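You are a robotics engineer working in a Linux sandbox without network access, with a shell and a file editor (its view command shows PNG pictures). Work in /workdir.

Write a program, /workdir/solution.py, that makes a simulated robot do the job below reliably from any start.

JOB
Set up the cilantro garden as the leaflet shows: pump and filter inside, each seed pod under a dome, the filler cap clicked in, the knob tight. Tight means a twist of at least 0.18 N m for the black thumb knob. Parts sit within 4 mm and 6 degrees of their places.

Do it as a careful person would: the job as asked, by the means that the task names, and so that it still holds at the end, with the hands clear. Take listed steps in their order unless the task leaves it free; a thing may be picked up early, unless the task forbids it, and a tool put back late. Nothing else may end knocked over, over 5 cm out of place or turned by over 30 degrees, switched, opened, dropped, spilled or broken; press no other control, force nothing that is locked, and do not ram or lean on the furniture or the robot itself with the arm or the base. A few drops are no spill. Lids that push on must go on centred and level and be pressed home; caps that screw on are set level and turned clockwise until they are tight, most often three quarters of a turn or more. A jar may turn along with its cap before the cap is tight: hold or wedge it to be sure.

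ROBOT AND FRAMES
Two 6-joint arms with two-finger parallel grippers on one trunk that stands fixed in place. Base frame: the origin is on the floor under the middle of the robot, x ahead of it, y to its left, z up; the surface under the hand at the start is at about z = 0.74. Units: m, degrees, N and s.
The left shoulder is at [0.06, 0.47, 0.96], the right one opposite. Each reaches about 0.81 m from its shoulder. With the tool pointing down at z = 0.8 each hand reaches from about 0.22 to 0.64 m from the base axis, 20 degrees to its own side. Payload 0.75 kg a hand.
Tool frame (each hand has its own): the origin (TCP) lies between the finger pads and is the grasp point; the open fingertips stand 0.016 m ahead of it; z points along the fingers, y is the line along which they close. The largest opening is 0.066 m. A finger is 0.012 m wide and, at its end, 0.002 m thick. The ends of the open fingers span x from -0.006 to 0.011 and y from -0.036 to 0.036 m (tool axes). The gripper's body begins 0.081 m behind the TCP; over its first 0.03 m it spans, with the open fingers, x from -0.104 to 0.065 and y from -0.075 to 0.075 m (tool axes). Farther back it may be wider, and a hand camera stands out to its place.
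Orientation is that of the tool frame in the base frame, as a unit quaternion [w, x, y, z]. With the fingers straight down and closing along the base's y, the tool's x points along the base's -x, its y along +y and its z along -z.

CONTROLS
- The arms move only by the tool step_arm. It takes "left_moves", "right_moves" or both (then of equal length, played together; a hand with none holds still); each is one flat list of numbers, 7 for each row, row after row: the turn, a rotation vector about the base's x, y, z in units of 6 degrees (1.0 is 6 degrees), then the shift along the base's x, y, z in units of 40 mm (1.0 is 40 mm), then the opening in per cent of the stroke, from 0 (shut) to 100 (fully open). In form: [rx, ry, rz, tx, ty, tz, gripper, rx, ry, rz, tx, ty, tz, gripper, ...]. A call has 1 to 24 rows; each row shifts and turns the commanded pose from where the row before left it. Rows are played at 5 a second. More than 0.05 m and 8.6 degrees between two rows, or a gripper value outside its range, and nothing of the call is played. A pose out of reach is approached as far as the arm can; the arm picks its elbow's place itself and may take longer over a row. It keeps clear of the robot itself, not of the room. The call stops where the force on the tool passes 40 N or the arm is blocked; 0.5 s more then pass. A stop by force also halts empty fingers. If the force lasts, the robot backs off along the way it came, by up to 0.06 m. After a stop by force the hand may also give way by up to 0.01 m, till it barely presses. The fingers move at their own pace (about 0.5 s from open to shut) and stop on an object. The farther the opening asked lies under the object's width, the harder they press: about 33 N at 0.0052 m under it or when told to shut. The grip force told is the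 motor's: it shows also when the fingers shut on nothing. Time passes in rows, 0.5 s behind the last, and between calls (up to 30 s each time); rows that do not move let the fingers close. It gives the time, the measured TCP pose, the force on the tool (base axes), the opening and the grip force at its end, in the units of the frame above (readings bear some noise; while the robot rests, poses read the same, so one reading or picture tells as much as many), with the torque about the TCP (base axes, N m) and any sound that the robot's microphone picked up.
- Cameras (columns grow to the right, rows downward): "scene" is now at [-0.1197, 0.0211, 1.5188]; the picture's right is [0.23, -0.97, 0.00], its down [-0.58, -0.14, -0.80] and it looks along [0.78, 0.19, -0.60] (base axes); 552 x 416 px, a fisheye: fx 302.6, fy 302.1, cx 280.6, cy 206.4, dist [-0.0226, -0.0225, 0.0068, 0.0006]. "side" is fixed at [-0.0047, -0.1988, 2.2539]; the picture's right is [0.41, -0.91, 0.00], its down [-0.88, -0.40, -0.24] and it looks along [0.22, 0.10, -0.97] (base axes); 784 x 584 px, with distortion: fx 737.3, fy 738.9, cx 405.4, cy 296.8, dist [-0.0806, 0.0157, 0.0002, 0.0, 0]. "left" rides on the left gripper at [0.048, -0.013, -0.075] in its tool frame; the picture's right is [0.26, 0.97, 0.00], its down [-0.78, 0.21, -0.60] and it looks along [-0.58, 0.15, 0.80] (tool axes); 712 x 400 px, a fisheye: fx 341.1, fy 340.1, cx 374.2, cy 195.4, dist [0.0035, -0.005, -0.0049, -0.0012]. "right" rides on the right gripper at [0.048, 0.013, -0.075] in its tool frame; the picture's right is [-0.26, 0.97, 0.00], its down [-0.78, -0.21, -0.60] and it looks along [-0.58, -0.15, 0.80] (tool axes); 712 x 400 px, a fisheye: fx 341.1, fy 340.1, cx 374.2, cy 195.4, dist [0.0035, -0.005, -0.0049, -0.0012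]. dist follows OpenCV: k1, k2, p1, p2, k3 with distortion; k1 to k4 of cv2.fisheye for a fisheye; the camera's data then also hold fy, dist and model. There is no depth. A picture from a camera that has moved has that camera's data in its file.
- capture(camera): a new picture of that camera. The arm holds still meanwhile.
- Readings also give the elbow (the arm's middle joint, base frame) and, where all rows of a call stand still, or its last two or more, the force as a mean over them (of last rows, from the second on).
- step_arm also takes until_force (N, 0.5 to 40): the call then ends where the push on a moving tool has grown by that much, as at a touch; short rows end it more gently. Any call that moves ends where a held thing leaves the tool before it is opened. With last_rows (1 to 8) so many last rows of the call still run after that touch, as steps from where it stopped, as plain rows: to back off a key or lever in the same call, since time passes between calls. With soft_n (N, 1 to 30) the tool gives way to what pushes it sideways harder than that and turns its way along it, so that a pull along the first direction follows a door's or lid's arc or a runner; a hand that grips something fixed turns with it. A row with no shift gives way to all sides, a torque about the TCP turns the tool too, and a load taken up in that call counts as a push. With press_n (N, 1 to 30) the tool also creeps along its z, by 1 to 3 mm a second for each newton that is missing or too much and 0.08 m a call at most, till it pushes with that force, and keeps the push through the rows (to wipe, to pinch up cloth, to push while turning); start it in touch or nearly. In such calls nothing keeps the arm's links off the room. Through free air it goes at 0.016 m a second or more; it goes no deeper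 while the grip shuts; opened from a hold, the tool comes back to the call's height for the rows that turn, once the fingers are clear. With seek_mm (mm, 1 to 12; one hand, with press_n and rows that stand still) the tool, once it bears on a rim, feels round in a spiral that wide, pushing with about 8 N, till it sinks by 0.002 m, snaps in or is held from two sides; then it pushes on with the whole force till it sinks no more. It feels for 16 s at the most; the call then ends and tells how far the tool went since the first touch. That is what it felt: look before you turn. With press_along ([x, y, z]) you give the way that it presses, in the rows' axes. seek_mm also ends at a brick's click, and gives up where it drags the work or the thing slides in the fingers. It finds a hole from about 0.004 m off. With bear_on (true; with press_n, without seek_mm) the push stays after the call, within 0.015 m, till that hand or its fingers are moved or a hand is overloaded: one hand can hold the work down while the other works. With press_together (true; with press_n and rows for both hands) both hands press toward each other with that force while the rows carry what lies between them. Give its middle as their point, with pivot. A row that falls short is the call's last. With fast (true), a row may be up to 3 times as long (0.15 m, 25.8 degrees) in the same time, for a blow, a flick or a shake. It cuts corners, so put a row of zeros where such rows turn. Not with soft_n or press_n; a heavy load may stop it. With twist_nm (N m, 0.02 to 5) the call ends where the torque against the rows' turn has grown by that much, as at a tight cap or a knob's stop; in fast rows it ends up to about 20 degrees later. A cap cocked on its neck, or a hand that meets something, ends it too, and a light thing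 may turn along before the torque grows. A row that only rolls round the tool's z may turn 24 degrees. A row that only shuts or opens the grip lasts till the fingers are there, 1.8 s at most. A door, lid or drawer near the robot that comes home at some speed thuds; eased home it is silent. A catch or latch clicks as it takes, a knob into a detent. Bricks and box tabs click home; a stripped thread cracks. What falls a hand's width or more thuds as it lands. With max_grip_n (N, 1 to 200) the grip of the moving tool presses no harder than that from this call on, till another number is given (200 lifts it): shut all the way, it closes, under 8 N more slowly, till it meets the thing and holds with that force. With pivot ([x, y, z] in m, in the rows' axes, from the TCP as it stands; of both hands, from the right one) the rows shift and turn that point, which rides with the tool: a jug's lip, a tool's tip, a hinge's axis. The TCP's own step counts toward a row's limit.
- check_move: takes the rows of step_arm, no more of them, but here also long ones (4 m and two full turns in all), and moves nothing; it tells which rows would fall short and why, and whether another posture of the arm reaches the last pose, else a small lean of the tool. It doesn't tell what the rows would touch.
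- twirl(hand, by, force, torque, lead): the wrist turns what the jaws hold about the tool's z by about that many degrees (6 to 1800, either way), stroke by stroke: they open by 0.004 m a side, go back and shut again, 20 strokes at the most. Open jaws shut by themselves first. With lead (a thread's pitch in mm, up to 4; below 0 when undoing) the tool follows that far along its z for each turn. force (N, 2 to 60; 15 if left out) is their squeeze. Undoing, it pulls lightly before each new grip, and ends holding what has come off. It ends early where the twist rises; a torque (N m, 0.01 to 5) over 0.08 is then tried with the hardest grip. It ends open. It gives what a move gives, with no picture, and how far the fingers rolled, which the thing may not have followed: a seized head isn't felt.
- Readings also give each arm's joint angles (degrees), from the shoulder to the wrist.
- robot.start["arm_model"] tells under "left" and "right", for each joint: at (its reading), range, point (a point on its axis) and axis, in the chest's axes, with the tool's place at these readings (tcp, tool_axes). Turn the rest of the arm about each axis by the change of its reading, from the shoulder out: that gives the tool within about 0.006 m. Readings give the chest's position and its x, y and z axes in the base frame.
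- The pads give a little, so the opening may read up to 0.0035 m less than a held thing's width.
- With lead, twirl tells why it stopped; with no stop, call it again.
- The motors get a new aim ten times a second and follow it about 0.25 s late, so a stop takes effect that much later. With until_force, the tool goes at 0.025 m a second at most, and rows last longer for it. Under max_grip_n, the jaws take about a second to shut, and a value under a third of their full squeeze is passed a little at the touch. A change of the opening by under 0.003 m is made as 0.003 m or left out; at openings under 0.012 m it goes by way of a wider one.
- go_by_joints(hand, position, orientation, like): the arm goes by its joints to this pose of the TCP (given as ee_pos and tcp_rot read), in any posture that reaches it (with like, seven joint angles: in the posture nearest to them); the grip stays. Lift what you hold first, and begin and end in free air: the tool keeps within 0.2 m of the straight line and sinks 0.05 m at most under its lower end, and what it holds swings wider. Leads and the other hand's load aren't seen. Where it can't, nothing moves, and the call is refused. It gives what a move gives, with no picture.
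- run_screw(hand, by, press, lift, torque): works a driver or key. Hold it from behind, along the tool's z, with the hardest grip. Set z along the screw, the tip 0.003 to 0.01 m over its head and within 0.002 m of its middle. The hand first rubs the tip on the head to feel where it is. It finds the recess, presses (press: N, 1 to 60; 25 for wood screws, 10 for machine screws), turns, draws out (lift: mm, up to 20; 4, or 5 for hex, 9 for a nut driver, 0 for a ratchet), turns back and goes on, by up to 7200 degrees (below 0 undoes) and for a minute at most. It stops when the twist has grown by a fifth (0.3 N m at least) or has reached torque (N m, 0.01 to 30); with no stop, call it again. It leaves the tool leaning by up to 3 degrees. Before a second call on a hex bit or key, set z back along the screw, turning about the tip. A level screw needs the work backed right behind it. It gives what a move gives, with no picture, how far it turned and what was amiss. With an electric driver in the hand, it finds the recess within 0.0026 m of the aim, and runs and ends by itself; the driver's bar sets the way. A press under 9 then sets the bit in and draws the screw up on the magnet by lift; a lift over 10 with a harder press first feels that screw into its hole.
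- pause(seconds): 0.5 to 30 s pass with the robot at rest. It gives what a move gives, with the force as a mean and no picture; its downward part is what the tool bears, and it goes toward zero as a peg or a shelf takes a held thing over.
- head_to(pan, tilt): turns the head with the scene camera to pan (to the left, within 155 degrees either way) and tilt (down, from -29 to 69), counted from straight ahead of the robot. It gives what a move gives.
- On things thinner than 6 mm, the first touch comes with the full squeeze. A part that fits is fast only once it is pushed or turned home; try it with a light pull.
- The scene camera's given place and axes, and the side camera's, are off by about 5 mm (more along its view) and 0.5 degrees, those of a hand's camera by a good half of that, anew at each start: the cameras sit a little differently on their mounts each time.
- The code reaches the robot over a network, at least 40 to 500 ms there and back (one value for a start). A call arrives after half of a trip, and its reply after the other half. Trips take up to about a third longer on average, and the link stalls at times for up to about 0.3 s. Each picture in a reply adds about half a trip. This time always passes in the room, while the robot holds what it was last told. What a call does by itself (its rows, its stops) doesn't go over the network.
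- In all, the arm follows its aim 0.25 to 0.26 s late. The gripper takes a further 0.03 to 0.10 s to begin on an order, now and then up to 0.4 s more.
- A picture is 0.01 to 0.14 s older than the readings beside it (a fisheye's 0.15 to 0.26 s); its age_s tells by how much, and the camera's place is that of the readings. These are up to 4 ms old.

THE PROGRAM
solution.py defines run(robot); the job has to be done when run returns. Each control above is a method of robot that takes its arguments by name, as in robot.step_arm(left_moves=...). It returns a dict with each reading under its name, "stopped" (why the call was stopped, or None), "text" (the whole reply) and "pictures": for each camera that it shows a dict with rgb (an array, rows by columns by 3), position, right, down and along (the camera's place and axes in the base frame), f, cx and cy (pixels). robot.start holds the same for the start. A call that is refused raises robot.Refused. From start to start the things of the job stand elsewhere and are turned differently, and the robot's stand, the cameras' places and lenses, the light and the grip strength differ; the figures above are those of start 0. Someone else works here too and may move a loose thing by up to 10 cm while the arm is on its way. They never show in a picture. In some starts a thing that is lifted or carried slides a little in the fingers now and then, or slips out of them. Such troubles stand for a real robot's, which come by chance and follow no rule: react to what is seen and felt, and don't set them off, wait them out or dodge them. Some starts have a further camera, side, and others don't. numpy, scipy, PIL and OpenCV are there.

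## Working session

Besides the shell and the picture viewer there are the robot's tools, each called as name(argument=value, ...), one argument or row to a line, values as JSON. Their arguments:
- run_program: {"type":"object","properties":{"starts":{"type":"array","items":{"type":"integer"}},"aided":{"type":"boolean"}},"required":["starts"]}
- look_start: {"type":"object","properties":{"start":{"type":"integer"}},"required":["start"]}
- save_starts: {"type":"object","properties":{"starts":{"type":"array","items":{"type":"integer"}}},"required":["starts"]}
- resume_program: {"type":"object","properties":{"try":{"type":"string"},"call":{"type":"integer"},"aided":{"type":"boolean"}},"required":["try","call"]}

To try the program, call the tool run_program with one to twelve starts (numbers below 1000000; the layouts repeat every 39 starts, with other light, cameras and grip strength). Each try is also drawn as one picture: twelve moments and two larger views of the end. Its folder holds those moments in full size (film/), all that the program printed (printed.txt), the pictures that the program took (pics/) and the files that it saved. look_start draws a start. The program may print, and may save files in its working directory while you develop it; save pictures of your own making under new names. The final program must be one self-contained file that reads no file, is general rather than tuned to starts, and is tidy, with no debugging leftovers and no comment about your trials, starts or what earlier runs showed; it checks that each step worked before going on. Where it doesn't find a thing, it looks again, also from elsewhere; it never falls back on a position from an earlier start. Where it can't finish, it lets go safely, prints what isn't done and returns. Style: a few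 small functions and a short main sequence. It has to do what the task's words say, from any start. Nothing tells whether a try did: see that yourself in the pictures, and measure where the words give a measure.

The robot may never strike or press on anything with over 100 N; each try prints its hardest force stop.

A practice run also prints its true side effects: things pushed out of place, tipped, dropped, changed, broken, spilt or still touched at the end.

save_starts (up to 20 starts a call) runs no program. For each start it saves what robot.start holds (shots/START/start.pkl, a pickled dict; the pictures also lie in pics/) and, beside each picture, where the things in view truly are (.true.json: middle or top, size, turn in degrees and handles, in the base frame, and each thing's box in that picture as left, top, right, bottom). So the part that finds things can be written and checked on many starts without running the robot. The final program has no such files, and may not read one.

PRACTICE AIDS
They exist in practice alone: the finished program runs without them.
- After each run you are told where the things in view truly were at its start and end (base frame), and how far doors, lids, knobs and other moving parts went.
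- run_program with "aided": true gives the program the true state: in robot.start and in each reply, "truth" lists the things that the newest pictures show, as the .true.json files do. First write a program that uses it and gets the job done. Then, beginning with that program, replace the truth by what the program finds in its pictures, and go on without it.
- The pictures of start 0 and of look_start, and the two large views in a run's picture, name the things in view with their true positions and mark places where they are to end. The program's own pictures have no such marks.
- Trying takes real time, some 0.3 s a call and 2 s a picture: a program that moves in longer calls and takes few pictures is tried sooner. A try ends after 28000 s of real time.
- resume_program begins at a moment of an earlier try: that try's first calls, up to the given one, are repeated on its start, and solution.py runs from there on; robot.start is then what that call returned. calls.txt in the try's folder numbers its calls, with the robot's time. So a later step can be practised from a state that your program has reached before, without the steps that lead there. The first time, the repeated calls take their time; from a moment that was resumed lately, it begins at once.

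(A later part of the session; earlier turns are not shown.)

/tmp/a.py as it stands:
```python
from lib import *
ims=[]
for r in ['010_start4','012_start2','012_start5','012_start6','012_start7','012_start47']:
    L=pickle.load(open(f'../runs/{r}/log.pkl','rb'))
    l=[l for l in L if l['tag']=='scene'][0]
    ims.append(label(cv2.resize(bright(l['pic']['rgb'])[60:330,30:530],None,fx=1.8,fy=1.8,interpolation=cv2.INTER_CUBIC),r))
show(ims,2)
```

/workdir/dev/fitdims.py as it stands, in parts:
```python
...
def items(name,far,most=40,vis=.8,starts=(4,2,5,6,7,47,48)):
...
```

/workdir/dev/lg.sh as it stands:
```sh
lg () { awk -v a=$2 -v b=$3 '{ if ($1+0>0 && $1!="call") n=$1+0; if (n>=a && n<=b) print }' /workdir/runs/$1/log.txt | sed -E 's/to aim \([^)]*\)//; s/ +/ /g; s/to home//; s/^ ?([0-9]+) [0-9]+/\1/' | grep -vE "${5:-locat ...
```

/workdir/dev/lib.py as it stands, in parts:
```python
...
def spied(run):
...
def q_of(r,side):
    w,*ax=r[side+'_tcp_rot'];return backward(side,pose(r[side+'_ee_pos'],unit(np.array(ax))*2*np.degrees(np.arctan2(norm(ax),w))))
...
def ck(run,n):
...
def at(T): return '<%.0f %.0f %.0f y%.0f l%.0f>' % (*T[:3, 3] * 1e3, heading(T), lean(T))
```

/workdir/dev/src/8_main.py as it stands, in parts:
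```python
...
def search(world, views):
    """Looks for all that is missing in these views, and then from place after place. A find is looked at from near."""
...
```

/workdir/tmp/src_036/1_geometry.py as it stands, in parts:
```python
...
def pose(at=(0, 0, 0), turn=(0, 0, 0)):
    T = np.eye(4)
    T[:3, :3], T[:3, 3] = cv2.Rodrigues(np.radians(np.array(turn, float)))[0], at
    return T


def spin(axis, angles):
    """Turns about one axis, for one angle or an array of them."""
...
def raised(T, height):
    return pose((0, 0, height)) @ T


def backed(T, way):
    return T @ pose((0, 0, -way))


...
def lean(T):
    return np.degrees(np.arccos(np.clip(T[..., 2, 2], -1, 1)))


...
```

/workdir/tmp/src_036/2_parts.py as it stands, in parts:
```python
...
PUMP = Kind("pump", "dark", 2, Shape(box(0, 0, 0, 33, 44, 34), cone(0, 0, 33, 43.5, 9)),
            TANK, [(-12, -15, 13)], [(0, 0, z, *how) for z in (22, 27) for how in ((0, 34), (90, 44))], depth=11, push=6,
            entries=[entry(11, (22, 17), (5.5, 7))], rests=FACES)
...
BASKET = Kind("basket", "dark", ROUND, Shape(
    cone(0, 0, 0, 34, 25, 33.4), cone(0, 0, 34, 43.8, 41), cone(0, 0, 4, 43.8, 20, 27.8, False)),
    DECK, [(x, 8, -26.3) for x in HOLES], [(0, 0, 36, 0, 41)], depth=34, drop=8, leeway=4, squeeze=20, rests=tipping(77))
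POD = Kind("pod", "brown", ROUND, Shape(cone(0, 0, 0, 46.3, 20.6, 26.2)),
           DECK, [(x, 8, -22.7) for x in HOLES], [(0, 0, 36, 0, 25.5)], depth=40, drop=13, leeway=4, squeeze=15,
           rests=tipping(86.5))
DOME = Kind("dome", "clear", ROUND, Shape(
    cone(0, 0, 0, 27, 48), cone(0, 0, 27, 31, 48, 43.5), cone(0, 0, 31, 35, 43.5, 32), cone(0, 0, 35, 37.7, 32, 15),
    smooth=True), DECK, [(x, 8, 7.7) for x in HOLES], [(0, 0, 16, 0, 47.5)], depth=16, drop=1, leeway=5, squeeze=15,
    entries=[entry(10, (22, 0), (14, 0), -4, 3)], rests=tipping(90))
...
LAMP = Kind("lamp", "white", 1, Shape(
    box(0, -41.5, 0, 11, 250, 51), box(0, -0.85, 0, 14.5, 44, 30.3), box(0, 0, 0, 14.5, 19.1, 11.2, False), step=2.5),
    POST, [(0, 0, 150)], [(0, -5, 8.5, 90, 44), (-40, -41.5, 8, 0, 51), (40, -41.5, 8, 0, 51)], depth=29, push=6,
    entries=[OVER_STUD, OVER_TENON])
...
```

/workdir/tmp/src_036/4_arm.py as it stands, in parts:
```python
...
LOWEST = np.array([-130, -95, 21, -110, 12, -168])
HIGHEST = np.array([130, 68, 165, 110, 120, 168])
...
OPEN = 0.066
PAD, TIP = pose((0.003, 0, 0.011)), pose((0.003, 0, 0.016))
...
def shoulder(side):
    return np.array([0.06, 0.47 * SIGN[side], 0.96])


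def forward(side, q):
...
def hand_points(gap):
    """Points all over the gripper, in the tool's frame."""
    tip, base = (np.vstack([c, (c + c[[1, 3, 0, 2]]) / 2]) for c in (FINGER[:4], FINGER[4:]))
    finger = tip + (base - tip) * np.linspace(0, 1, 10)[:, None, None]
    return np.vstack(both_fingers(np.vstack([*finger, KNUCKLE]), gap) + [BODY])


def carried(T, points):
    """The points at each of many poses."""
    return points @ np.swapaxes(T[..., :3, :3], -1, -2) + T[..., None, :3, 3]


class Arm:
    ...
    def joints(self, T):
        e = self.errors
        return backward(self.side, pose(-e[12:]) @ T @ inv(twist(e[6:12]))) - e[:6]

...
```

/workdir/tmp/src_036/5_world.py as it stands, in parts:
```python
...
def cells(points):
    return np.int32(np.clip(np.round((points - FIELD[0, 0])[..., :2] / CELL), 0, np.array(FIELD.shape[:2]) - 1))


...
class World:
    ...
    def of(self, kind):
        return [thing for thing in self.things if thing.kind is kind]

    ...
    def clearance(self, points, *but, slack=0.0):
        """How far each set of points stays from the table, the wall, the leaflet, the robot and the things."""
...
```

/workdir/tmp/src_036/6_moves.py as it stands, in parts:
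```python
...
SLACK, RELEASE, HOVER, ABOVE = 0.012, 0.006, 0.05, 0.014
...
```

```bash
cd /workdir/dev; . ~/.env; cat > t9.py <<'E'
import lib
from lib import *
import re
lib.HIGHEST[1]=72.5
def why2(w,th):
    for short,slack in ((0,0),(0.003,0),(0.003,0.006),(0.005,0.006)):
        rows=[]
        for arm,(grip,width) in itertools.product(w.arms,th.kind.grips):
            tools=th.pose@th.kind.turns[:,None]@grip@spin(1,180-np.arange(-130,131,5))@inv(PAD)@pose((0,0,-short))
            T=tools.reshape(-1,4,4);q=arm.joints(T);m=np.minimum(q-LOWEST,HIGHEST-q);q2=arm.joints(raised(T,.04));m2=np.minimum(q2-LOWEST,HIGHEST-q2).min(1)
            ok=(lean(T)>112)&(m.min(1)>-3);T,m,m2=T[ok],m[ok],m2[ok]
            if not len(T): continue
            pts=hand_points(min(OPEN,width+SLACK));c=w.clearance(carried(T,np.vstack([pts,pts[::3]-[0,0,.03]])),slack=slack)
            for i in range(len(T)):
                rows.append((min(m[i].min()-3,m2[i]-3,(c[i]-.001)*1000),arm.side,at(T[i]),'w%.0f'%(width*1e3),'joint',m[i].argmin(),'%.0f up %.0f'%(m[i].min(),m2[i]),'clear %.1f'%(c[i]*1e3)))
        for r in sorted(rows,key=lambda r:-r[0])[:1]: print('  ',short,slack,'%.1f'%r[0],*r[1:])
for s,k,n in ((12,POD,403),(13,BASKET,268),(14,BASKET,320),(16,LAMP,650),(17,DOME,636),(19,PUMP,48),(79,POD,458)):
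    w=ck(f'036_start{s}',n);th=max([t for t in w.of(k) if t.home is None],key=lambda t:t.pose[0,3]);print(s,n,k.name,at(th.pose),'room',w.room[tuple(cells(th.pose[:3,3]))]);why2(w,th)
E
python t9.py; ls ../runs/036_start79/ | head -30
```

```text
12 403 pod <671 -120 750 y-2 l86> room 0.0087876
   0 0 -6.7 right <662 -160 760 y95 l135> w26 joint 1 12 up 14 clear -5.7
   0.003 0 -4.6 right <660 -160 762 y95 l135> w26 joint 4 12 up 14 clear -3.6
   0.003 0.006 -0.6 right <662 -160 764 y93 l150> w26 joint 1 7 up 11 clear 0.4
   0.005 0.006 0.0 right <661 -154 767 y-87 l150> w26 joint 1 6 up 10 clear 1.0
13 268 basket <675 -52 740 y1 l0> room 0.07353799
   0 0 0.1 right <669 -58 784 y-134 l120> w41 joint 4 3 up 4 clear 6.1
   0.003 0 0.9 right <668 -59 786 y-134 l125> w41 joint 1 4 up 9 clear 6.0
   0.003 0.006 0.9 right <668 -59 786 y-134 l125> w41 joint 1 4 up 9 clear 6.0
   0.005 0.006 1.5 right <667 -60 788 y-134 l125> w41 joint 1 5 up 9 clear 6.0
14 320 basket <682 -74 740 y-0 l0> room 0.15502638
   0 0 2.0 right <674 -81 781 y45 l130> w41 joint 1 5 up 10 clear 6.0
   0.003 0 3.0 right <673 -82 783 y45 l130> w41 joint 1 6 up 11 clear 6.1
   0.003 0.006 3.0 right <673 -82 783 y45 l130> w41 joint 1 6 up 11 clear 6.1
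   0.005 0.006 3.6 right <672 -83 784 y45 l130> w41 joint 1 7 up 10 clear 6.0
16 650 lamp <709 198 740 y-122 l0> room 0.128
   0 0 -1.0 left <702 202 759 y148 l145> w44 joint 1 4 up 9 clear 0.0
   0.003 0 0.2 left <695 206 757 y-32 l140> w44 joint 5 9 up 6 clear 1.2
   0.003 0.006 0.2 left <695 206 757 y-32 l140> w44 joint 5 9 up 6 clear 1.2
   0.005 0.006 0.7 left <699 204 763 y148 l145> w44 joint 1 6 up 10 clear 1.7
17 636 dome <654 30 740 y0 l0> room 0.11993799
   0 0 -1.3 left <648 33 765 y150 l130> w48 joint 1 2 up 7 clear 5.8
   0.003 0 -0.3 left <646 35 767 y150 l130> w48 joint 1 3 up 8 clear 5.8
   0.003 0.006 -0.3 left <646 35 767 y150 l130> w48 joint 1 3 up 8 clear 5.8
   0.005 0.006 0.4 left <645 35 769 y150 l130> w48 joint 1 3 up 8 clear 5.8
19 48 pump <658 -64 740 y37 l0> room 0.16381398
   0 0 3.4 right <653 -68 777 y-143 l135> w34 joint 1 6 up 11 clear 6.0
   0.003 0 4.3 right <652 -69 779 y-143 l135> w34 joint 1 7 up 12 clear 6.0
   0.003 0.006 4.3 right <652 -69 779 y-143 l135> w34 joint 1 7 up 12 clear 6.0
   0.005 0.006 4.8 right <651 -70 780 y-143 l135> w34 joint 1 8 up 12 clear 6.0
79 458 pod <688 -162 740 y-3 l0> room 0.032
   0 0 -3.2 right <677 -159 780 y-18 l125> w26 joint 1 -0 up 5 clear -1.0
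   0.003 0 -2.0 right <676 -161 785 y177 l115> w26 joint 1 9 up 14 clear -1.0
   0.003 0.006 4.0 right <676 -161 785 y177 l115> w26 joint 1 9 up 14 clear 5.0
   0.005 0.006 4.0 right <676 -161 788 y177 l125> w26 joint 1 10 up 15 clear 5.0
calls.txt
ck0048.bin
ck0197.bin
ck0219.bin
ck0250.bin
ck0279.bin
ck0307.bin
ck0332.bin
ck0351.bin
ck0371.bin
ck0393.bin
ck0414.bin
ck0438.bin
ck0458.bin
ck0466.bin
ck0474.bin
ck0482.bin
ck0490.bin
ck0498.bin
ck0506.bin
film
film.png
log.txt
pics
printed.txt
shots.pkl
solution.py
spy.txt
v0004.jpg
v0007.jpg
```

```bash
cd /workdir/dev; . ~/.env; for r in 12 13 14 15 16 17 18 79 81 82 89; do echo "== $r"; awk '/step filter/{f=1} /step deck/{f=0} f' ../runs/036_start$r/log.txt | grep -E "plan|grip|hold|over| in |seat|Trouble" | sed -E 's/to aim \([^)]*\)//; s/ +/ /g' | cut -c1-150 | head -7; done
```

```text
== 12
== 13
== 14
== 15
== 16
== 17
== 18
== 79
== 81
== 82
== 89
```

```bash
cd /workdir/dev; . ~/.env; grep -n "step" ../runs/036_start15/log.txt | head -8 | cut -c1-100; grep -n "filter" ../runs/036_start15/log.txt | head -30 | cut -c1-220; cat a.py | head -5; sed -n 1,200p harness.py | grep -n "def DBG" 
```

```text
1:  48    61 step    ===== surveyed cpu 48
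6:  48    61 step    ===== pump cpu 48
42: 153   252 step    ===== filter cpu 61
68: 195   313 step    ===== filter cpu 65
80: 303   544 step    ===== filter cpu 113
91: 416   798 step    ===== filter cpu 170
99: 499   980 step    ===== filter cpu 206
111: 621  1263 step    ===== filter cpu 279
2:     deck<301 62 740 y-102 l0> tank<482 76 740 y-90 l0> lamp<658 333 740 y-5 l0> post<431 425 747 y0 l90> gauge<431 488 740 y-0 l0> cap<266 430 740 y0 l0> filter<397 564 740 y7 l0> basket<647 155 740 y-0 l0> pump<320 3
42: 153   252 step    ===== filter cpu 61
43: 153   252 plan    filter <398 564 740 y7 l0> cost 2.6 ('left', '<401 564 781 y-173 l180>', 0.034)
44: 156   258 locate  filter share 0.98 [-0.3 0.2 0.3 | -0.0 -0.1 0.1]
45: 160   263 grip    filter left gap 33.1 grip 15.6 [-0.7 -0.1 -0.1 | -0.0 0.1 -0.2]
46: 165   272 hold    filter share 0.95 [-0.1 3.6 1.1 | 8.2 0.5 0.5]
48: 169   277 over    filter to home (0.7 0.7 17.4 | 5.7 -8.7 -0.1) to aim (-1.2 -1.3 0.4 | -0.3 0.3 -0.1) gap 33.1 F [-0.7  1.5 -1.9] 
49: 170   280 in      filter to home (2.9 0.1 7.7 | 0.3 -0.7 -0.0) to aim (2.9 0.1 2.7 | 0.3 -0.7 -0.0) gap 33.1 F [-2.4  2.8 10.7] 
50: 171   282 in      filter to home (7.3 0.4 4.1 | 0.5 -1.6 0.1) to aim (7.3 0.4 4.1 | 0.5 -1.6 0.1) gap 33.1 F [ 0.07 -4.45 13.56] 
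51: 174   285 hold    filter share 0.52 [-0.9 1.8 2.9 | 1.4 1.1 -0.1]
53: 178   289 over    filter to home (2.3 -2.4 20.9 | -5.7 -9.5 0.0) to aim (0.9 -0.7 3.4 | 0.3 -0.5 -0.0) gap 33.1 F [ 2.7 -8.9  0.4] 
54: 179   293 in      filter to home (2.3 -0.2 7.5 | 0.1 -0.3 0.1) to aim (2.3 -0.2 2.5 | 0.1 -0.3 0.1) gap 33.1 F [-2.4 -1.  11.8] 
55: 180   295 in      filter to home (6.6 -0.1 1.2 | 0.4 -1.0 -0.4) to aim (6.6 -0.1 1.2 | 0.4 -1.0 -0.4) gap 33.1 F [ 2.19 -9.77 14.07] 
56: 186   302 locate  filter share 0.58 [-0.5 -6.5 1.6 | 0.8 1.4 -1.1]
58: 186   302 seat    filter (6.4 -0.8 1.9 | -1.3 0.8 -1.0) 6.9
59: 189   304 locate  filter share 0.59 [1.4 -5.9 2.3 | 0.8 -1.7 1.1]
61: 189   304 seat    filter (5.7 1.0 2.7 | 1.8 0.8 1.2) 6.6
62: 192   307 locate  filter share 0.58 [1.8 -6.1 2.1 | 0.8 -2.6 2.4]
64: 192   307 seat    filter (5.9 1.4 2.3 | 2.7 0.7 2.5) 6.6
65:Trouble: the filter does not sit right
68: 195   313 step    ===== filter cpu 65
69: 195   313 plan    filter <300 -1 755 y-86 l3> cost 1000.0 None
70: 195   313 aside   filter <300 -1 755 y-86 l3> <444 120 740 y0 l0> left
71: 199   324 locate  filter share 0.26 [1.9 -1.1 0.0 | 0.0 -0.0 -0.8]
72:Trouble: the filter is not where it was
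74: 211   345 found   filter <297 20 763 y-89 l90> 0.21
75: 243   412 found   filter <296 20 763 y-88 l90> 0.24
76: 263   455 found   filter <296 20 763 y-88 l90> 0.20
77: 293   522 found   filter <296 14 763 y-93 l90> 0.16
78: 303   544 found   filter <296 20 763 y-88 l90> 0.23
from lib import *
S=spied('026_start9')
for n in list(range(621,647)):
    r=S.get(n)
    if r and 'left_ee_pos' in r: print(r['head'][:60].ljust(62),q_of(r,'left').round(1),r['left_ee_pos'],r['left_force'],r['left_finger_gap'])
56:def DBG(what, *a):
```

```bash
cd /workdir/dev; . ~/.env; for d in ../runs/036_start* ../runs/03[1-5]_start*; do f=$(grep -E "plan +filter" $d/log.txt | head -1 | sed -E 's/.*cost [0-9.]+ //; s/ +/ /g'); h=$(grep -E "hold +filter" $d/log.txt | head -1| sed -E 's/.*share//'); n=$(grep -cE "over +filter" $d/log.txt); [ -n "$f" ] && echo "${d##*/} $f $h n=$n"; done; sed -n 56,110p harness.py
```

```text
036_start12 ('left', '<274 286 781 y109 l180>', 0.034)  0.88 [-0.2 0.0 -0.2 | 0.5 0.1 0.1] n=1
036_start13 ('left', '<288 323 781 y70 l180>', 0.034)  0.92 [0.1 0.0 -0.1 | -0.4 0.1 0.2] n=2
036_start14 ('left', '<410 367 781 y-138 l180>', 0.034)  0.85 [-0.1 -0.6 -1.7 | 0.5 -0.0 -0.1] n=1
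036_start15 ('left', '<401 564 781 y-173 l180>', 0.034)  0.95 [-0.1 3.6 1.1 | 8.2 0.5 0.5] n=2
036_start16 ('left', '<323 363 781 y45 l180>', 0.034)  0.90 [0.5 -0.3 0.8 | -0.2 -0.5 0.2] n=1
036_start17 ('left', '<376 601 781 y-86 l180>', 0.034)  0.27 [-0.6 0.1 -0.3 | 0.2 0.2 0.0] n=7
036_start18 ('left', '<587 315 781 y145 l180>', 0.034)  0.98 [-0.5 2.5 -0.1 | 1.1 0.5 -0.1] n=1
036_start79 ('left', '<332 273 781 y-160 l180>', 0.034)  0.94 [0.1 -0.2 0.1 | -0.6 0.2 0.5] n=1
036_start81 ('left', '<341 422 781 y46 l180>', 0.034)  0.83 [0.1 -0.2 -0.1 | -0.1 -0.0 0.3] n=1
036_start82 ('left', '<334 507 781 y58 l180>', 0.034)  0.91 [-0.1 0.4 -0.0 | 0.4 -0.0 0.0] n=1
036_start89 None  0.97 [-0.2 0.6 0.6 | 0.6 0.2 -0.1] n=1
031_start39 ('left', '<339 308 781 y180 l180>', 0.034)  0.87 [0.2 0.3 0.1 | 0.1 -0.2 -0.2] n=1
031_start40 ('left', '<330 274 781 y-155 l180>', 0.034)  0.86 [-0.2 0.0 0.2 | -0.0 0.2 0.1] n=1
031_start41 ('left', '<297 359 781 y95 l180>', 0.034)  0.84 [0.3 -0.3 0.3 | -0.8 -0.1 0.2] n=1
031_start42 ('left', '<357 424 781 y180 l180>', 0.034)  0.97 [0.1 0.1 0.5 | 0.1 0.1 0.1] n=1
031_start43 ('left', '<337 509 781 y-139 l180>', 0.034)  0.94 [0.2 1.5 0.4 | 0.5 -0.2 -0.2] n=1
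031_start44 ('left', '<379 315 781 y-169 l180>', 0.034)  0.90 [0.1 -0.3 0.0 | 0.0 -0.0 -0.1] n=1
031_start45 ('left', '<403 367 781 y-180 l180>', 0.034)  0.89 [-0.7 -0.1 0.6 | -0.0 -0.2 0.3] n=1
031_start46 ('left', '<248 285 781 y9 l180>', 0.034)  0.89 [0.1 0.2 -0.6 | 0.7 -0.1 -0.0] n=1
031_start49 ('left', '<394 541 781 y-63 l180>', 0.034)  0.71 [-0.1 0.5 0.2 | 0.2 0.1 0.2] n=1
031_start50 None  n=0
031_start86 ('left', '<527 471 781 y-43 l180>', 0.034)  0.88 [0.1 0.3 -0.4 | 0.6 0.0 -0.1] n=1
031_start87 ('left', '<236 486 780 y165 l170>', 0.034)  0.84 [-0.1 -0.4 0.8 | 0.1 -0.1 0.2] n=1
def DBG(what, *a):
    global WORLD
    t0 = time.process_time()
    def say(*x): print('%4d %5.0f %-7s' % (SPY.n, SPY.clock, what), *x)
    if what == 'world': WORLD = a[0]
    elif what == 'step':
        say('=====', a[1], 'cpu %.0f' % time.process_time()); open('ck%04d.bin' % SPY.n, 'wb').write(dumps(a[0]))
        if a[1] == 'surveyed':
            print('    ', ' '.join(t.kind.name + at(t.pose) for t in a[0].things))
            for arm in a[0].arms: print('    ', (arm.errors * ([1] * 6 + [1e3] * 3 + [1] * 3 + [1e3] * 3)).round(1))
        if a[1] == STOP_AT: raise Done()
    elif what == 'found':
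        if SPY.n > 50 or a[1] < 0.25: say(a[0].kind.name, at(a[0].pose), '%.2f' % a[1])
    elif what == 'route':
        if a[1] or a[2] < 0.008 or a[0] > 0.2 or a[3]: say('rise %.2f bow %.2f clear %.3f beyond %.0f' % a)
    elif what == 'map': say(len(a[0].things), 'things')
    elif what == 'view': keep(a[0], 'view', [])
    elif what == 'locate': say(a[1].kind.name, 'share %.2f' % a[3], diff(a[2], a[1].pose)); keep(a[0], 'loc %s %.2f' % (a[1].kind.name, a[3]), [(a[1], a[2])])
    elif what == 'hold': say(a[1].kind.name, 'share %.2f' % a[3], diff(a[2], a[4])); keep(a[0], 'hold %s %.2f' % (a[1].kind.name, a[3]), [(a[1], a[2])])
    elif what == 'grip': say(a[1].kind.name, a[0].side, 'gap %.1f' % (a[0].gap * 1e3), 'grip', a[0].reply[a[0].side + '_grip_force'], diff(a[0].hand(), a[2]))
    elif what in ('over', 'in'): say(a[0].load.kind.name, 'to home', mm(inv(a[1]) @ a[0].hand() @ a[0].held), 'to aim', mm(inv(a[2] @ a[0].held) @ a[0].hand() @ a[0].held), 'gap %.1f' % (a[0].gap * 1e3), 'F', a[0].force, a[0].reply['stopped'] or '')
    elif what == 'plan': say(a[0].kind.name, at(a[0].pose), 'cost %.1f' % a[1][0], a[1][1] and (a[1][1].side, at(a[0].pose @ a[1][2]), a[1][3]))
    elif what == 'pull': say(diff(a[0].hand(), a[1]), 'gap %.1f' % (a[0].gap * 1e3), 'F', a[0].force, a[0].reply['stopped'] or '')
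    elif what == 'pulls': say(a[0], at(a[1][0]), at(a[1][8]), at(a[1][-1]), [t.kind.name for t in a[2]], a[3][0].side)
    else: say(*(at(x) if isinstance(x, np.ndarray) and x.shape == (4, 4) else x for x in a))
def run(robot):
    global SPY, CALLS, WORLD
    f = open('log.txt', 'w', buffering=1); CALLS = open('spy.txt', 'w', buffering=1); t0 = time.time(); SPY = Spy(robot)
    with contextlib.redirect_stdout(f):
        try:
            if CHECKPOINT:
                SPY.n, WORLD = CHECKPOINT[0], loads(base64.b64decode(CHECKPOINT[1])); WORLD.tight = False; assemble(WORLD); withdraw(WORLD)
            else: main(SPY)
            DBG('view', WORLD.picture())
        except Done: pass
        except Exception: print(traceback.format_exc())
        print('END call %d clock %.0f real time %.0f cpu %.0f' % (SPY.n, SPY.clock, time.time() - t0, time.process_time()))
        print('TRUTH', [(t['name'][-6:], t['centre'], t.get('yaw')) for t in SPY.truth or []])
    f.close(); CALLS.close(); pickle.dump(SHOTS, open('shots.pkl', 'wb'))
```

```bash
cd /workdir/dev; . ~/.env; . lg.sh; grep -nE "step +===== (pod|dome)|Trouble" ../runs/036_start89/log.txt | cut -c1-90; grep -E "locate +pod|seat +pod|hold +pod| in +pod|over +pod|grip +pod|plan +pod" ../runs/036_start89/log.txt | sed -E 's/to aim \([^)]*\)//; s/ +/ /g' | cut -c1-130
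```

```text
125: 340   527 step    ===== pod cpu 73
140:Trouble: the pod is not seen in its place
147: 382   592 step    ===== pod cpu 80
158: 404   628 step    ===== pod cpu 82
169: 424   655 step    ===== pod cpu 84
180: 443   683 step    ===== dome cpu 85
208:Trouble: the dome did not go in
212: 516   783 step    ===== dome cpu 93
224: 538   820 step    ===== dome cpu 95
237: 560   850 step    ===== dome cpu 97
240:Trouble: the dome is not where it was
245: 584   892 step    ===== dome cpu 106
257: 606   926 step    ===== dome cpu 107
 340 527 plan pod <537 -356 740 y1 l0> cost 5.3 ('right', '<535 -350 785 y-74 l160>', 0.0255)
 343 532 locate pod share 0.99 [-0.7 0.0 -0.2 | -0.0 -0.0 -0.0]
 347 537 grip pod right gap 23.9 grip 14.5 [1.4 0.8 0.8 | 0.5 -0.3 -0.6]
 352 547 hold pod share 0.91 [-1.2 -1.0 0.8 | -0.8 1.7 -0.5]
 356 552 over pod to home (3.0 0.4 42.2 | 0.5 0.0 0.1) gap 23.9 F [-2.3 -5.4 -1.3] 
 358 556 in pod to home (1.7 -1.4 14.9 | -0.7 -0.3 0.1) gap 23.1 F [-1.25 -0.59 2.43] 
 363 561 locate pod share 0.38 [-0.2 4.8 0.4 | -1.0 0.0 0.0]
 366 564 locate pod share 0.34 [1.3 1.3 -0.3 | -0.2 0.4 -0.1]
 369 567 locate pod share 0.40 [0.3 -0.1 0.5 | -0.0 -0.1 -0.1]
 382 592 locate pod share 0.31 [0.8 1.6 0.3 | -0.3 0.4 -0.0]
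 382 592 locate pod share 0.41 [3.4 4.7 1.8 | -0.8 -1.2 -0.0]
 382 592 locate pod share 0.33 [-1.3 1.9 0.7 | -0.2 0.0 -0.0]
 382 592 plan pod <462 -475 740 y0 l0> cost 2.6 ('right', '<465 -475 787 y-180 l180>', 0.0255)
 387 606 locate pod share 0.67 [-0.5 0.6 0.3 | 0.0 0.1 0.0]
 392 612 grip pod right gap 24.4 grip 14.4 [-0.8 -1.0 -1.9 | -0.2 0.3 0.2]
 396 618 hold pod share 0.70 [0.2 0.0 0.9 | 0.2 -0.4 -0.0]
 397 619 over pod to home (-0.6 -0.1 44.1 | 0.1 0.1 -0.0) gap 24.4 F [ 0. -0.6 0.3] 
 399 623 in pod to home (0.4 0.5 12.4 | -0.0 -0.1 0.2) gap 24.4 F [ 0.39 -0.18 3.54] 
 404 628 locate pod share 0.96 [0.2 -0.8 -0.1 | -0.2 0.6 0.0]
 404 628 seat pod (0.2 -0.2 -1.4 | 0.7 0.1 0.0) 1.5
 404 628 plan pod <398 -215 740 y1 l0> cost 3.2 ('right', '<403 -215 786 y-179 l170>', 0.0255)
 407 633 locate pod share 0.71 [-0.8 0.6 -0.0 | -0.1 -0.2 -0.0]
 411 638 grip pod right gap 24.7 grip 13.8 [0.1 0.2 -0.5 | 0.2 -0.2 -0.2]
 415 644 hold pod share 0.81 [-0.0 -0.2 0.8 | 0.6 -0.1 0.0]
 417 647 over pod to home (-0.2 0.6 44.3 | 0.3 0.2 -0.1) gap 24.7 F [ 3.9 7.9 -0.6] 
 419 650 in pod to home (0.9 -1.1 11.9 | -0.5 0.0 -0.0) gap 24.7 F [0.1 0.33 4.64] 
 424 655 locate pod share 0.95 [1.5 -0.3 -1.5 | -0.7 -0.1 0.2]
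 424 655 seat pod (-0.9 -0.2 -1.6 | -0.1 0.7 0.3) 1.7
 424 655 plan pod <268 -458 740 y-0 l0> cost 2.7 ('right', '<273 -458 786 y180 l170>', 0.0255)
 427 661 locate pod share 0.86 [-0.7 0.8 -0.2 | -0.1 -0.2 0.0]
 431 666 grip pod right gap 24.7 grip 14.3 [0.7 0.4 0.1 | 0.1 0.0 0.0]
 435 673 hold pod share 0.70 [0.1 0.4 1.4 | -0.3 0.6 -0.0]
 436 674 over pod to home (0.1 -0.9 45.0 | 0.0 -0.1 0.2) gap 24.7 F [ 3.2 5.2 -0.1] 
 438 678 in pod to home (-1.9 -1.7 11.4 | -0.5 0.0 0.4) gap 24.7 F [-0.06 -0.45 2.99] 
 443 683 locate pod share 0.96 [-0.5 2.2 -0.5 | 0.7 -0.4 0.1]
 443 683 seat pod (1.3 0.7 -0.7 | -0.3 -0.7 0.1) 1.5
```

```bash
cd /workdir/dev; . ~/.env; python sh.py 036_start89 352 363 366 369 s=1 k=2 raw=1; . lg.sh; lg 036_start89 322 382 120 route | head -40; python - <<'E'
from lib import *
S=spied('036_start89')
for n in range(353,364):
    d=S[n];print(d['head'][:70],d.get('right_ee_pos'),d.get('right_force'),d.get('right_finger_gap'),d.get('heard'))
E
```

```text
323 locate basket share 0.77 [-0.6 0.3 -1.0 | -0.0 -0.0 -0.0]
327 grip basket right gap 40.0 grip 18.3 [-0.0 -0.2 -0.8 | -0.3 0.0 -0.3]
331 hold basket share 0.75 [-0.5 0.0 0.3 | 0.1 0.3 -0.0]
331 locate deck share 0.80 [-0.2 -0.1 0.2 | -0.0 0.1 0.0]
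333 over basket  (0.8 -0.7 38.1 | 0.0 -0.1 -0.1) gap 40.0 F [-2.2 -3.2 0. ] 
335 in basket  (-1.3 0.9 6.0 | -0.1 -0.0 0.0) gap 40.0 F [0.67 0.59 1.22] 
340 locate basket share 0.87 [0.3 -0.1 -0.5 | -0.0 -1.1 -0.0]
340 locate deck share 0.79 [-0.2 -0.0 0.3 | 0.1 0.0 0.1]
340 seat basket (-0.1 -0.5 -0.8 | -1.1 0.1 -0.1) 0.8
340 step ===== pod cpu 73
340 plan pod <537 -356 740 y1 l0> cost 5.3 ('right', '<535 -350 785 y-74 l160>', 0.0255)
343 locate pod share 0.99 [-0.7 0.0 -0.2 | -0.0 -0.0 -0.0]
347 grip pod right gap 23.9 grip 14.5 [1.4 0.8 0.8 | 0.5 -0.3 -0.6]
 call 350 step_arm ['right hand out of reach, approached as far as the arm can: row 7 (row 7: the arm is stretched; shor
352 hold pod share 0.91 [-1.2 -1.0 0.8 | -0.8 1.7 -0.5]
352 locate deck share 0.88 [-0.5 -1.1 -0.2 | -0.1 -0.0 -0.1]
356 over pod  (3.0 0.4 42.2 | 0.5 0.0 0.1) gap 23.9 F [-2.3 -5.4 -1.3] 
358 in pod  (1.7 -1.4 14.9 | -0.7 -0.3 0.1) gap 23.1 F [-1.25 -0.59 2.43] 
363 locate pod share 0.38 [-0.2 4.8 0.4 | -1.0 0.0 0.0]
363 locate deck share 0.80 [-0.1 0.8 0.6 | 0.0 -0.1 0.0]
366 locate pod share 0.34 [1.3 1.3 -0.3 | -0.2 0.4 -0.1]
366 locate deck share 0.69 [-0.4 -0.4 0.1 | -0.2 0.0 0.1]
369 locate pod share 0.40 [0.3 -0.1 0.5 | -0.0 -0.1 -0.1]
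369 locate deck share 0.82 [-0.6 -0.6 -0.5 | -0.1 -0.1 -0.0]
Trouble: the pod is not seen in its place
372 locate tank share 0.72 [-1.4 0.2 -0.3 | -0.0 -0.0 0.2]
382 locate pod share 0.31 [0.8 1.6 0.3 | -0.3 0.4 -0.0]
382 locate pod share 0.41 [3.4 4.7 1.8 | -0.8 -1.2 -0.0]
382 locate pod share 0.33 [-1.3 1.9 0.7 | -0.2 0.0 -0.0]
382 map 22 things
382 step ===== pod cpu 80
382 plan pod <462 -475 740 y0 l0> cost 2.6 ('right', '<465 -475 787 y-180 l180>', 0.0255)
353 548.7 real 4.7 step_arm {'right_moves': 5} [0.3195, 0.1193, 0.8595] [6.5, 5.4, 1.7] 0.0239 None
354 549.7 real 2.9 step_arm {'right_moves': 2} [0.2792, 0.1355, 0.8647] [0.4, 4.0, -1.8] 0.0239 None
355 550.7 real 1.4 step_arm {'right_moves': 2} [0.309, 0.126, 0.873] [3.5, 6.6, -0.5] 0.0239 None
356 551.6 real 1.6 step_arm {'right_moves': 1} [0.2987, 0.1291, 0.8693] [-2.3, -5.4, -1.3] 0.0239 None
357 553.1 real 3.8 step_arm {'right_moves': 5} [0.3003, 0.1292, 0.8558] [2.9, 6.0, 0.7] 0.0239 None
358 555.6 real 7.7 step_arm {'right_moves': 7} [0.3005, 0.1295, 0.8418] [-1.1, -1.4, 2.0] 0.0231 None
359 556.6 real 2.7 step_arm {'right_moves': 1} [0.3004, 0.1284, 0.8394] [2.0, 5.1, 6.2] 0.0312 None
360 558.6 real 3.2 step_arm {'right_moves': 7} [0.2988, 0.113, 0.8891] [2.6, 6.5, 0.3] 0.0312 None
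361 560.1 real 1.4 step_arm {'right_moves': 1} [0.2992, 0.1139, 0.89] [1.3, 3.2, 0.0] 0.066 None
362 561.1 real 1.0 pause {'seconds': 0.5} [0.2992, 0.1138, 0.8899] [1.0, 2.9, 1.7] 0.066 None
363 561.1 real 2.4 capture {'camera': 'right'} None None None None
```

View /workdir/tmp/m.png

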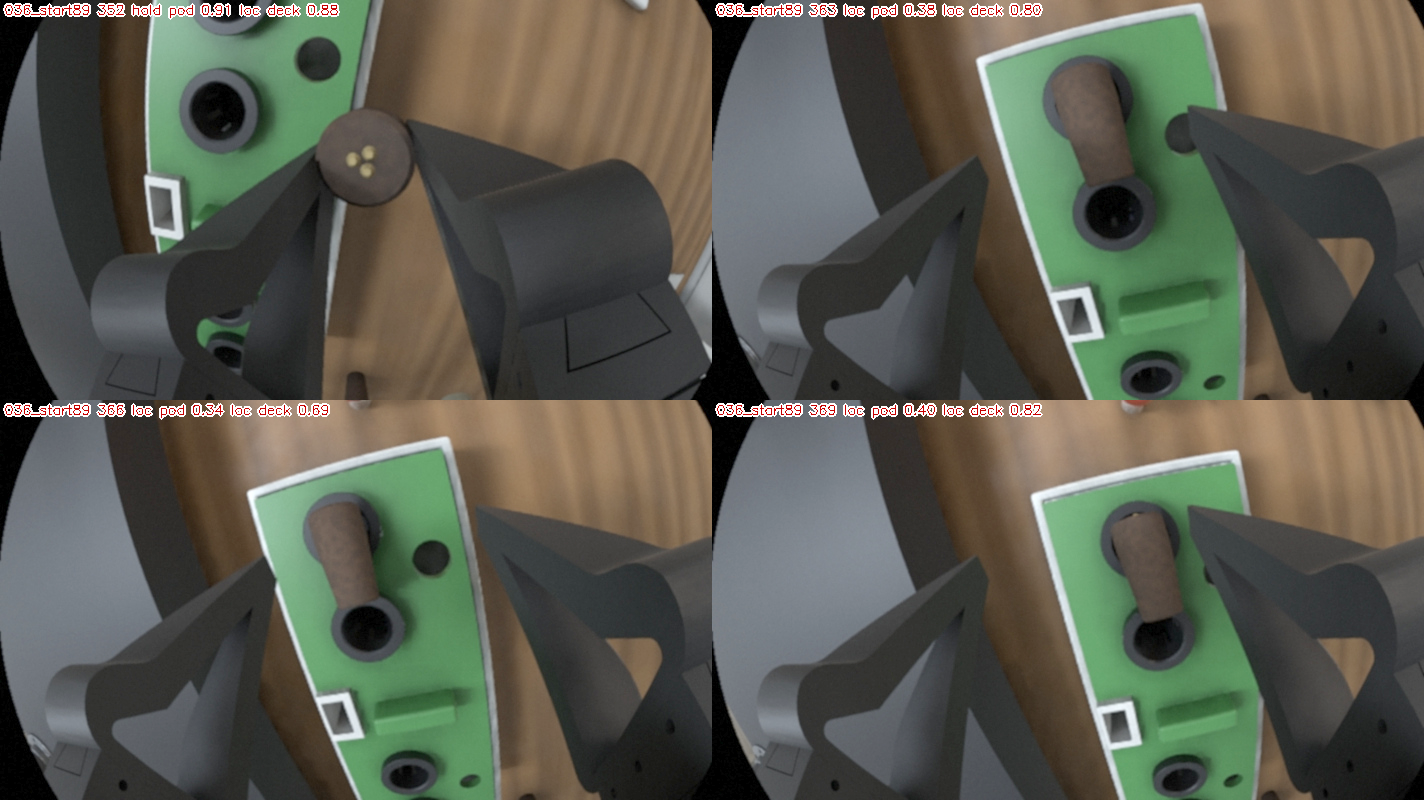

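```bash
cd /workdir/dev; . ~/.env; python - <<'E'
from lib import *
S=spied('036_start89')
for n in range(348,359):
    d=S[n]
    if 'right_ee_pos' in d:
        q=q_of(d,'right');T=forward('right',q)
        print(d['head'][:50],d.get('right_ee_pos'),q.round(1),'lean %.1f'%lean(T),'wrist %.4f'%norm(backed(T,.2)[:3,3]-shoulder('right')),[p for p in d['text'].split(' | ') if 'reach' in p])
E
sed -n '349,357p' ../runs/036_start89/calls.txt | cut -c1-400
```

```text
348 538.0 real 2.3 step_arm {'right_moves': 3} [0.5349, -0.3512, 0.8168] [ 21.9  39.1  80.9 -21.6  64.7 -71.1] lean 160.3 wrist 0.4972 []
349 543.6 real 8.0 step_arm {'right_moves': 24} [0.4459, -0.0084, 0.8912] [50.7 56.5 30.8 -1.7 87.3 79.9] lean 174.3 wrist 0.5971 []
350 545.5 real 3.0 step_arm {'right_moves': 12} [0.3678, 0.077, 0.8895] [ 58.9  66.8  11.2   5.4  92.  128.4] lean 168.7 wrist 0.6058 ['right hand out of reach, approached as far as the arm can: row 7 (row 7: the arm is stretched; short by 0.02 m and 7.0 degrees)']
351 546.6 real 1.7 pause {'seconds': 0.5} [0.3678, 0.0771, 0.8896] [ 58.9  66.8  11.2   5.4  92.  128.4] lean 168.7 wrist 0.6058 []
353 548.7 real 4.7 step_arm {'right_moves': 5} [0.3195, 0.1193, 0.8595] [ 64.7  58.8  33.9   5.1  70.9 160.5] lean 162.8 wrist 0.5941 []
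354 549.7 real 2.9 step_arm {'right_moves': 2} [0.2792, 0.1355, 0.8647] [ 68.1  58.3  34.1   6.9  71.  159.8] lean 162.0 wrist 0.5938 []
355 550.7 real 1.4 step_arm {'right_moves': 2} [0.309, 0.126, 0.873] [ 65.5  57.   35.2   6.3  69.8 159.2] lean 161.0 wrist 0.5927 []
356 551.6 real 1.6 step_arm {'right_moves': 1} [0.2987, 0.1291, 0.8693] [ 66.5  58.3  33.    6.1  71.8 159.9] lean 162.1 wrist 0.5949 []
357 553.1 real 3.8 step_arm {'right_moves': 5} [0.3003, 0.1292, 0.8558] [ 66.2  57.4  37.7   7.   67.  158.9] lean 160.9 wrist 0.5897 []
358 555.6 real 7.7 step_arm {'right_moves': 7} [0.3005, 0.1295, 0.8418] [ 66.2  58.   39.3   7.   64.7 158.7] lean 160.8 wrist 0.5878 []
349 543.6 s step_arm
350 545.5 s step_arm
351 546.6 s pause
352 546.7 s capture
353 548.7 s step_arm
354 549.7 s step_arm
355 550.7 s step_arm
356 551.6 s step_arm
357 553.1 s step_arm
```

```bash
cd /workdir/runs; grep -H "slipped" 0*_start*/log.txt | sed 's/\/log.txt//' | uniq -c; cd ../dev; . lg.sh; for r in 036_start12; do grep -n -B6 -A12 "slipped" ../runs/$r/log.txt | sed -E 's/to aim \([^)]*\)//; s/ +/ /g' | cut -c1-140; done
```

```text
      1 019_start9:Trouble: the post slipped out of the fingers
      1 021_start9:Trouble: the post slipped out of the fingers
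      1 023_start9:Trouble: the post slipped out of the fingers
      1 031_start42:Trouble: the pod slipped out of the fingers
      1 031_start86:Trouble: the dome slipped out of the fingers
      1 036_start12:Trouble: the pod slipped out of the fingers
141- 355 571 seat pod (-0.6 -1.9 -1.0 | -1.5 0.9 0.5) 1.7
142- 355 571 step ===== pod cpu 75
143- 355 571 plan pod <617 -247 740 y0 l0> cost 3.6 ('right', '<613 -250 786 y45 l170>', 0.0255)
144- 358 576 locate pod share 0.82 [-0.3 0.3 0.2 | 0.1 0.1 0.0]
145- 364 583 grip pod right gap 24.1 grip 15.2 [-0.0 0.9 0.1 | 0.1 0.1 -0.2]
146- call 366 step_arm ['stopped in row 5 (right hand): the held thing left the tool; the commanded pose is now the measured one'] {}
147:Trouble: the pod slipped out of the fingers
148- 368 592 locate tank share 0.78 [-0.8 0.3 -0.2 | -0.0 -0.0 0.0]
149- 378 612 found pod <670 -119 750 y-2 l86> 0.46
150- 384 624 found pod <670 -120 750 y-3 l86> 0.46
151- 384 624 map 22 things
152- 384 624 step ===== pod cpu 82
153- 384 624 plan pod <602 -99 740 y-0 l0> cost 5.9 ('right', '<594 -101 784 y15 l150>', 0.0255)
154- 387 632 locate pod share 0.80 [-0.8 -0.3 0.3 | 0.1 -0.1 0.0]
155- 391 637 grip pod right gap 23.9 grip 14.9 [1.9 1.5 0.8 | 0.4 -0.0 0.1]
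156- 395 643 hold pod share 0.99 [0.7 0.2 -0.6 | 0.0 0.1 0.0]
157- 395 643 locate deck share 0.76 [0.3 -0.1 0.8 | 0.1 -0.0 -0.0]
158- 396 645 over pod to home (-0.4 0.4 44.5 | -0.1 -0.1 0.3) gap 23.9 F [ 0.4 -0.9 0.9] 
159- 398 648 in pod to home (-0.6 -2.4 10.5 | 0.1 0.2 -0.4) gap 23.9 F [-0.07 0.69 1.13] 
```

```bash
cd /workdir/dev; . ~/.env; python - <<'E'
from lib import *
import re
for r in ('036_start12','031_start42','031_start86','023_start9'):
    S=spied(r)
    for n,d in S.items():
        if 'held thing left' in d['text']:
            for k in range(n-3,n+2):
                e=S.get(k)
                if e and 'left_ee_pos' in e:
                    side='right' if 'right_moves' in d['head'] else 'left'
                    print(r,e['head'][:60],e[side+'_ee_pos'],e[side+'_finger_gap'],e.get('heard'),re.findall(r'stopped in row \d+',e['text']))
            print()
E
```

```text
036_start12 363 581.5 real 0.9 step_arm {'right_moves': 1} [0.612, -0.2518, 0.787] 0.038 None []
036_start12 364 582.9 real 2.3 step_arm {'right_moves': 1, 'max_grip_n': [0.6127, -0.2518, 0.7875] 0.0241 None []
036_start12 365 584.3 real 2.4 step_arm {'right_moves': 4} [0.6145, -0.2513, 0.8178] 0.0241 None []
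036_start12 366 586.7 real 4.7 step_arm {'right_moves': 16} [0.6105, -0.2415, 0.902] 0.0002 None ['stopped in row 5']
036_start12 367 591.8 real 5.5 step_arm {'right_moves': 21} [0.2528, -0.4211, 1.1209] 0.0659 None []

031_start42 390 780.8 real 1.4 step_arm {'right_moves': 1} [0.2554, -0.3232, 0.7849] 0.0371 None []
031_start42 391 782.6 real 2.4 step_arm {'right_moves': 1, 'max_grip_n': [0.2546, -0.3234, 0.7843] 0.0244 None []
031_start42 392 784.4 real 2.9 step_arm {'right_moves': 4} [0.2564, -0.3216, 0.8156] 0.0244 None []
031_start42 393 788.9 real 7.2 step_arm {'right_moves': 21} [0.3538, -0.0784, 0.9351] 0.0 None ['stopped in row 13']
031_start42 394 792.5 real 3.7 step_arm {'right_moves': 13} [0.2538, -0.4114, 1.1172] 0.0661 None []

031_start86 418 758.1 real 1.0 step_arm {'right_moves': 1} [0.629, -0.1335, 0.768] 0.0587 None []
031_start86 419 759.7 real 2.0 step_arm {'right_moves': 1, 'max_grip_n': [0.6299, -0.133, 0.7693] 0.0454 None []
031_start86 420 761.1 real 3.5 step_arm {'right_moves': 3} [0.6306, -0.1311, 0.7988] 0.045 None []
031_start86 421 764.2 real 4.1 step_arm {'right_moves': 19} [0.6362, -0.1272, 0.9262] 0.0101 None ['stopped in row 5']
031_start86 422 768.3 real 4.3 step_arm {'right_moves': 16} [0.2572, -0.4177, 1.1271] 0.0661 None []

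023_start9 560 967.9 real 1.6 step_arm {'left_moves': 4} [0.365, 0.3377, 0.7614] 0.038 None []
023_start9 561 968.9 real 1.5 step_arm {'left_moves': 1, 'max_grip_n':  [0.3645, 0.3391, 0.7607] 0.025 None []
023_start9 562 970.1 real 2.1 step_arm {'left_moves': 3} [0.3639, 0.3392, 0.7905] 0.025 None []
023_start9 563 972.5 real 4.0 step_arm {'left_moves': 24} [0.3665, 0.3365, 0.9193] 0.0 None ['stopped in row 5']
023_start9 564 976.3 real 4.1 step_arm {'left_moves': 16} [0.2489, 0.4146, 1.1071] 0.066 None []
```

```bash
cd /workdir/dev; . ~/.env; python - <<'E'
import re,glob,collections,numpy as np
H=collections.defaultdict(list);I=collections.defaultdict(list);Se=collections.defaultdict(list)
for f in sorted(glob.glob('../runs/036_start*/log.txt')+glob.glob('../runs/03[2-5]_start*/log.txt')):
    L=open(f).read().split('\n');last=None
    for l in L:
        m=re.search(r'hold +(\w+) share ([\d.]+)',l)
        if m: H[m[1]].append(float(m[2]))
        m=re.search(r' in +(\w+) to home \(([^)]*)\) to aim \(([^)]*)\).*F \[([^\]]*)\]',l)
        if m: last=(m[1],[float(x) for x in m[3].replace('|','').split()],[float(x) for x in m[4].split()])
        m=re.search(r'seat +(\w+) .*\) ([\d.]+)',l)
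        if m and last and last[0]==m[1]:
            if float(m[2])<5: I[m[1]].append(np.hypot(*last[1][:2]))
            last=None
    for a,b in zip(L,L[1:]+['']):
        pass
for k,v in H.items(): print('hold',k,len(v),np.sort(v)[:8].round(2),np.median(v))
for k,v in I.items(): print('lateral',k,len(v),np.sort(v)[-5:].round(1))
E
```

```text
hold dome 69 [0.34 0.36 0.38 0.4  0.42 0.43 0.45 0.46] 0.59
hold lamp 50 [0.15 0.16 0.21 0.21 0.22 0.23 0.25 0.26] 0.88
hold knob 13 [0.52 0.63 0.64 0.64 0.65 0.66 0.68 0.68] 0.68
hold deck 44 [0.36 0.8  0.81 0.82 0.83 0.83 0.83 0.85] 0.87
hold cap 10 [0.79 0.81 0.82 0.85 0.86 0.88 0.9  0.91] 0.87
hold pump 16 [0.58 0.59 0.59 0.69 0.72 0.76 0.77 0.78] 0.78
hold filter 24 [0.27 0.49 0.49 0.5  0.52 0.54 0.57 0.6 ] 0.89
hold basket 38 [0.59 0.64 0.66 0.67 0.68 0.68 0.69 0.72] 0.79
hold pod 32 [0.5  0.6  0.61 0.64 0.67 0.67 0.7  0.7 ] 0.77
hold gauge 12 [0.77 0.83 0.84 0.85 0.85 0.88 0.88 0.89] 0.88
hold post 9 [0.75 0.75 0.76 0.79 0.89 0.9  0.9  0.99] 0.89
lateral lamp 5 [0.1 1.4 1.6 1.7 2.5]
lateral pump 11 [0.8 0.8 0.8 0.9 1.2]
lateral filter 10 [0.6 0.6 1.1 1.3 1.5]
lateral deck 10 [0.7 0.9 1.  1.1 2.7]
lateral basket 38 [2.2 2.3 2.3 2.3 2.3]
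lateral pod 29 [2.5 3.  3.5 3.6 3.6]
lateral dome 23 [2.3 2.4 2.7 2.8 3. ]
lateral gauge 5 [0.3 0.7 1.3 2.1 3.3]
lateral cap 5 [0.4 0.6 0.9 1.  1.1]
lateral post 5 [0.8 0.9 1.  1.3 1.7]
```

```bash
cd /workdir/runs; grep -E "hold +(lamp|deck|knob|pump|pod) share 0\.[0-5]" 03[2-6]_start*/log.txt | sed -E 's/\/log.txt//; s/ +/ /g' | cut -c1-90 | head -40
```

```text
033_start87: 666 1054 hold lamp share 0.21 [0.5 4.3 3.9 | -10.7 -1.2 0.9]
033_start87: 669 1058 hold lamp share 0.16 [0.2 -0.1 0.0 | -0.2 -0.0 0.5]
033_start87: 695 1100 hold lamp share 0.25 [0.2 4.0 4.5 | -10.9 -1.3 0.1]
033_start87: 698 1105 hold lamp share 0.22 [0.0 4.0 4.6 | -11.8 -1.5 0.1]
033_start87: 712 1128 hold lamp share 0.15 [-0.1 -0.0 -0.2 | 0.8 0.1 0.1]
033_start87: 715 1132 hold lamp share 0.21 [-0.1 4.1 4.2 | -10.5 -1.8 0.1]
033_start87: 741 1176 hold lamp share 0.35 [0.7 -9.8 5.1 | -11.6 -0.9 0.1]
033_start87: 762 1207 hold lamp share 0.26 [-0.0 -0.3 -4.4 | 0.5 0.1 -0.1]
033_start87: 765 1211 hold lamp share 0.23 [-0.2 -0.3 -4.7 | -0.2 0.0 -0.2]
033_start87: 799 1275 hold lamp share 0.54 [0.2 -0.0 -0.7 | -0.4 1.2 0.6]
033_start87: 802 1279 hold lamp share 0.51 [-0.1 -0.0 -0.3 | -0.1 0.2 0.0]
033_start87: 819 1305 hold lamp share 0.49 [0.4 -0.0 -0.3 | 0.1 -3.4 0.0]
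033_start87: 822 1308 hold lamp share 0.47 [0.0 -0.0 0.2 | 0.1 -0.2 -0.0]
033_start87: 850 1349 hold lamp share 0.48 [-0.1 0.0 -0.2 | 0.0 -0.1 0.0]
033_start87: 853 1353 hold lamp share 0.48 [0.0 -0.0 0.1 | 0.0 -0.1 -0.0]
033_start87: 872 1381 hold lamp share 0.55 [-0.4 0.0 3.4 | 0.7 -0.3 -0.3]
033_start87: 875 1385 hold lamp share 0.52 [1.4 -0.1 1.4 | -0.6 -8.6 0.4]
033_start87: 881 1402 hold lamp share 0.58 [0.0 0.1 0.6 | 0.6 0.1 -0.0]
036_start13: 134 262 hold pump share 0.59 [0.1 -0.2 -0.1 | -0.1 0.5 -0.1]
036_start17: 134 237 hold pump share 0.59 [-1.1 0.1 0.4 | 0.4 0.5 0.1]
036_start18: 60 114 hold deck share 0.36 [2.3 -0.5 -3.1 | 0.1 -6.5 0.4]
036_start81: 185 308 hold pump share 0.58 [0.0 0.1 0.2 | -0.1 -0.6 -0.1]
036_start82: 384 613 hold pod share 0.50 [0.3 0.6 0.3 | 0.5 -0.2 -0.0]
036_start82: 684 1092 hold knob share 0.52 [-0.1 -0.0 -0.0 | -0.4 0.2 -0.0]
```

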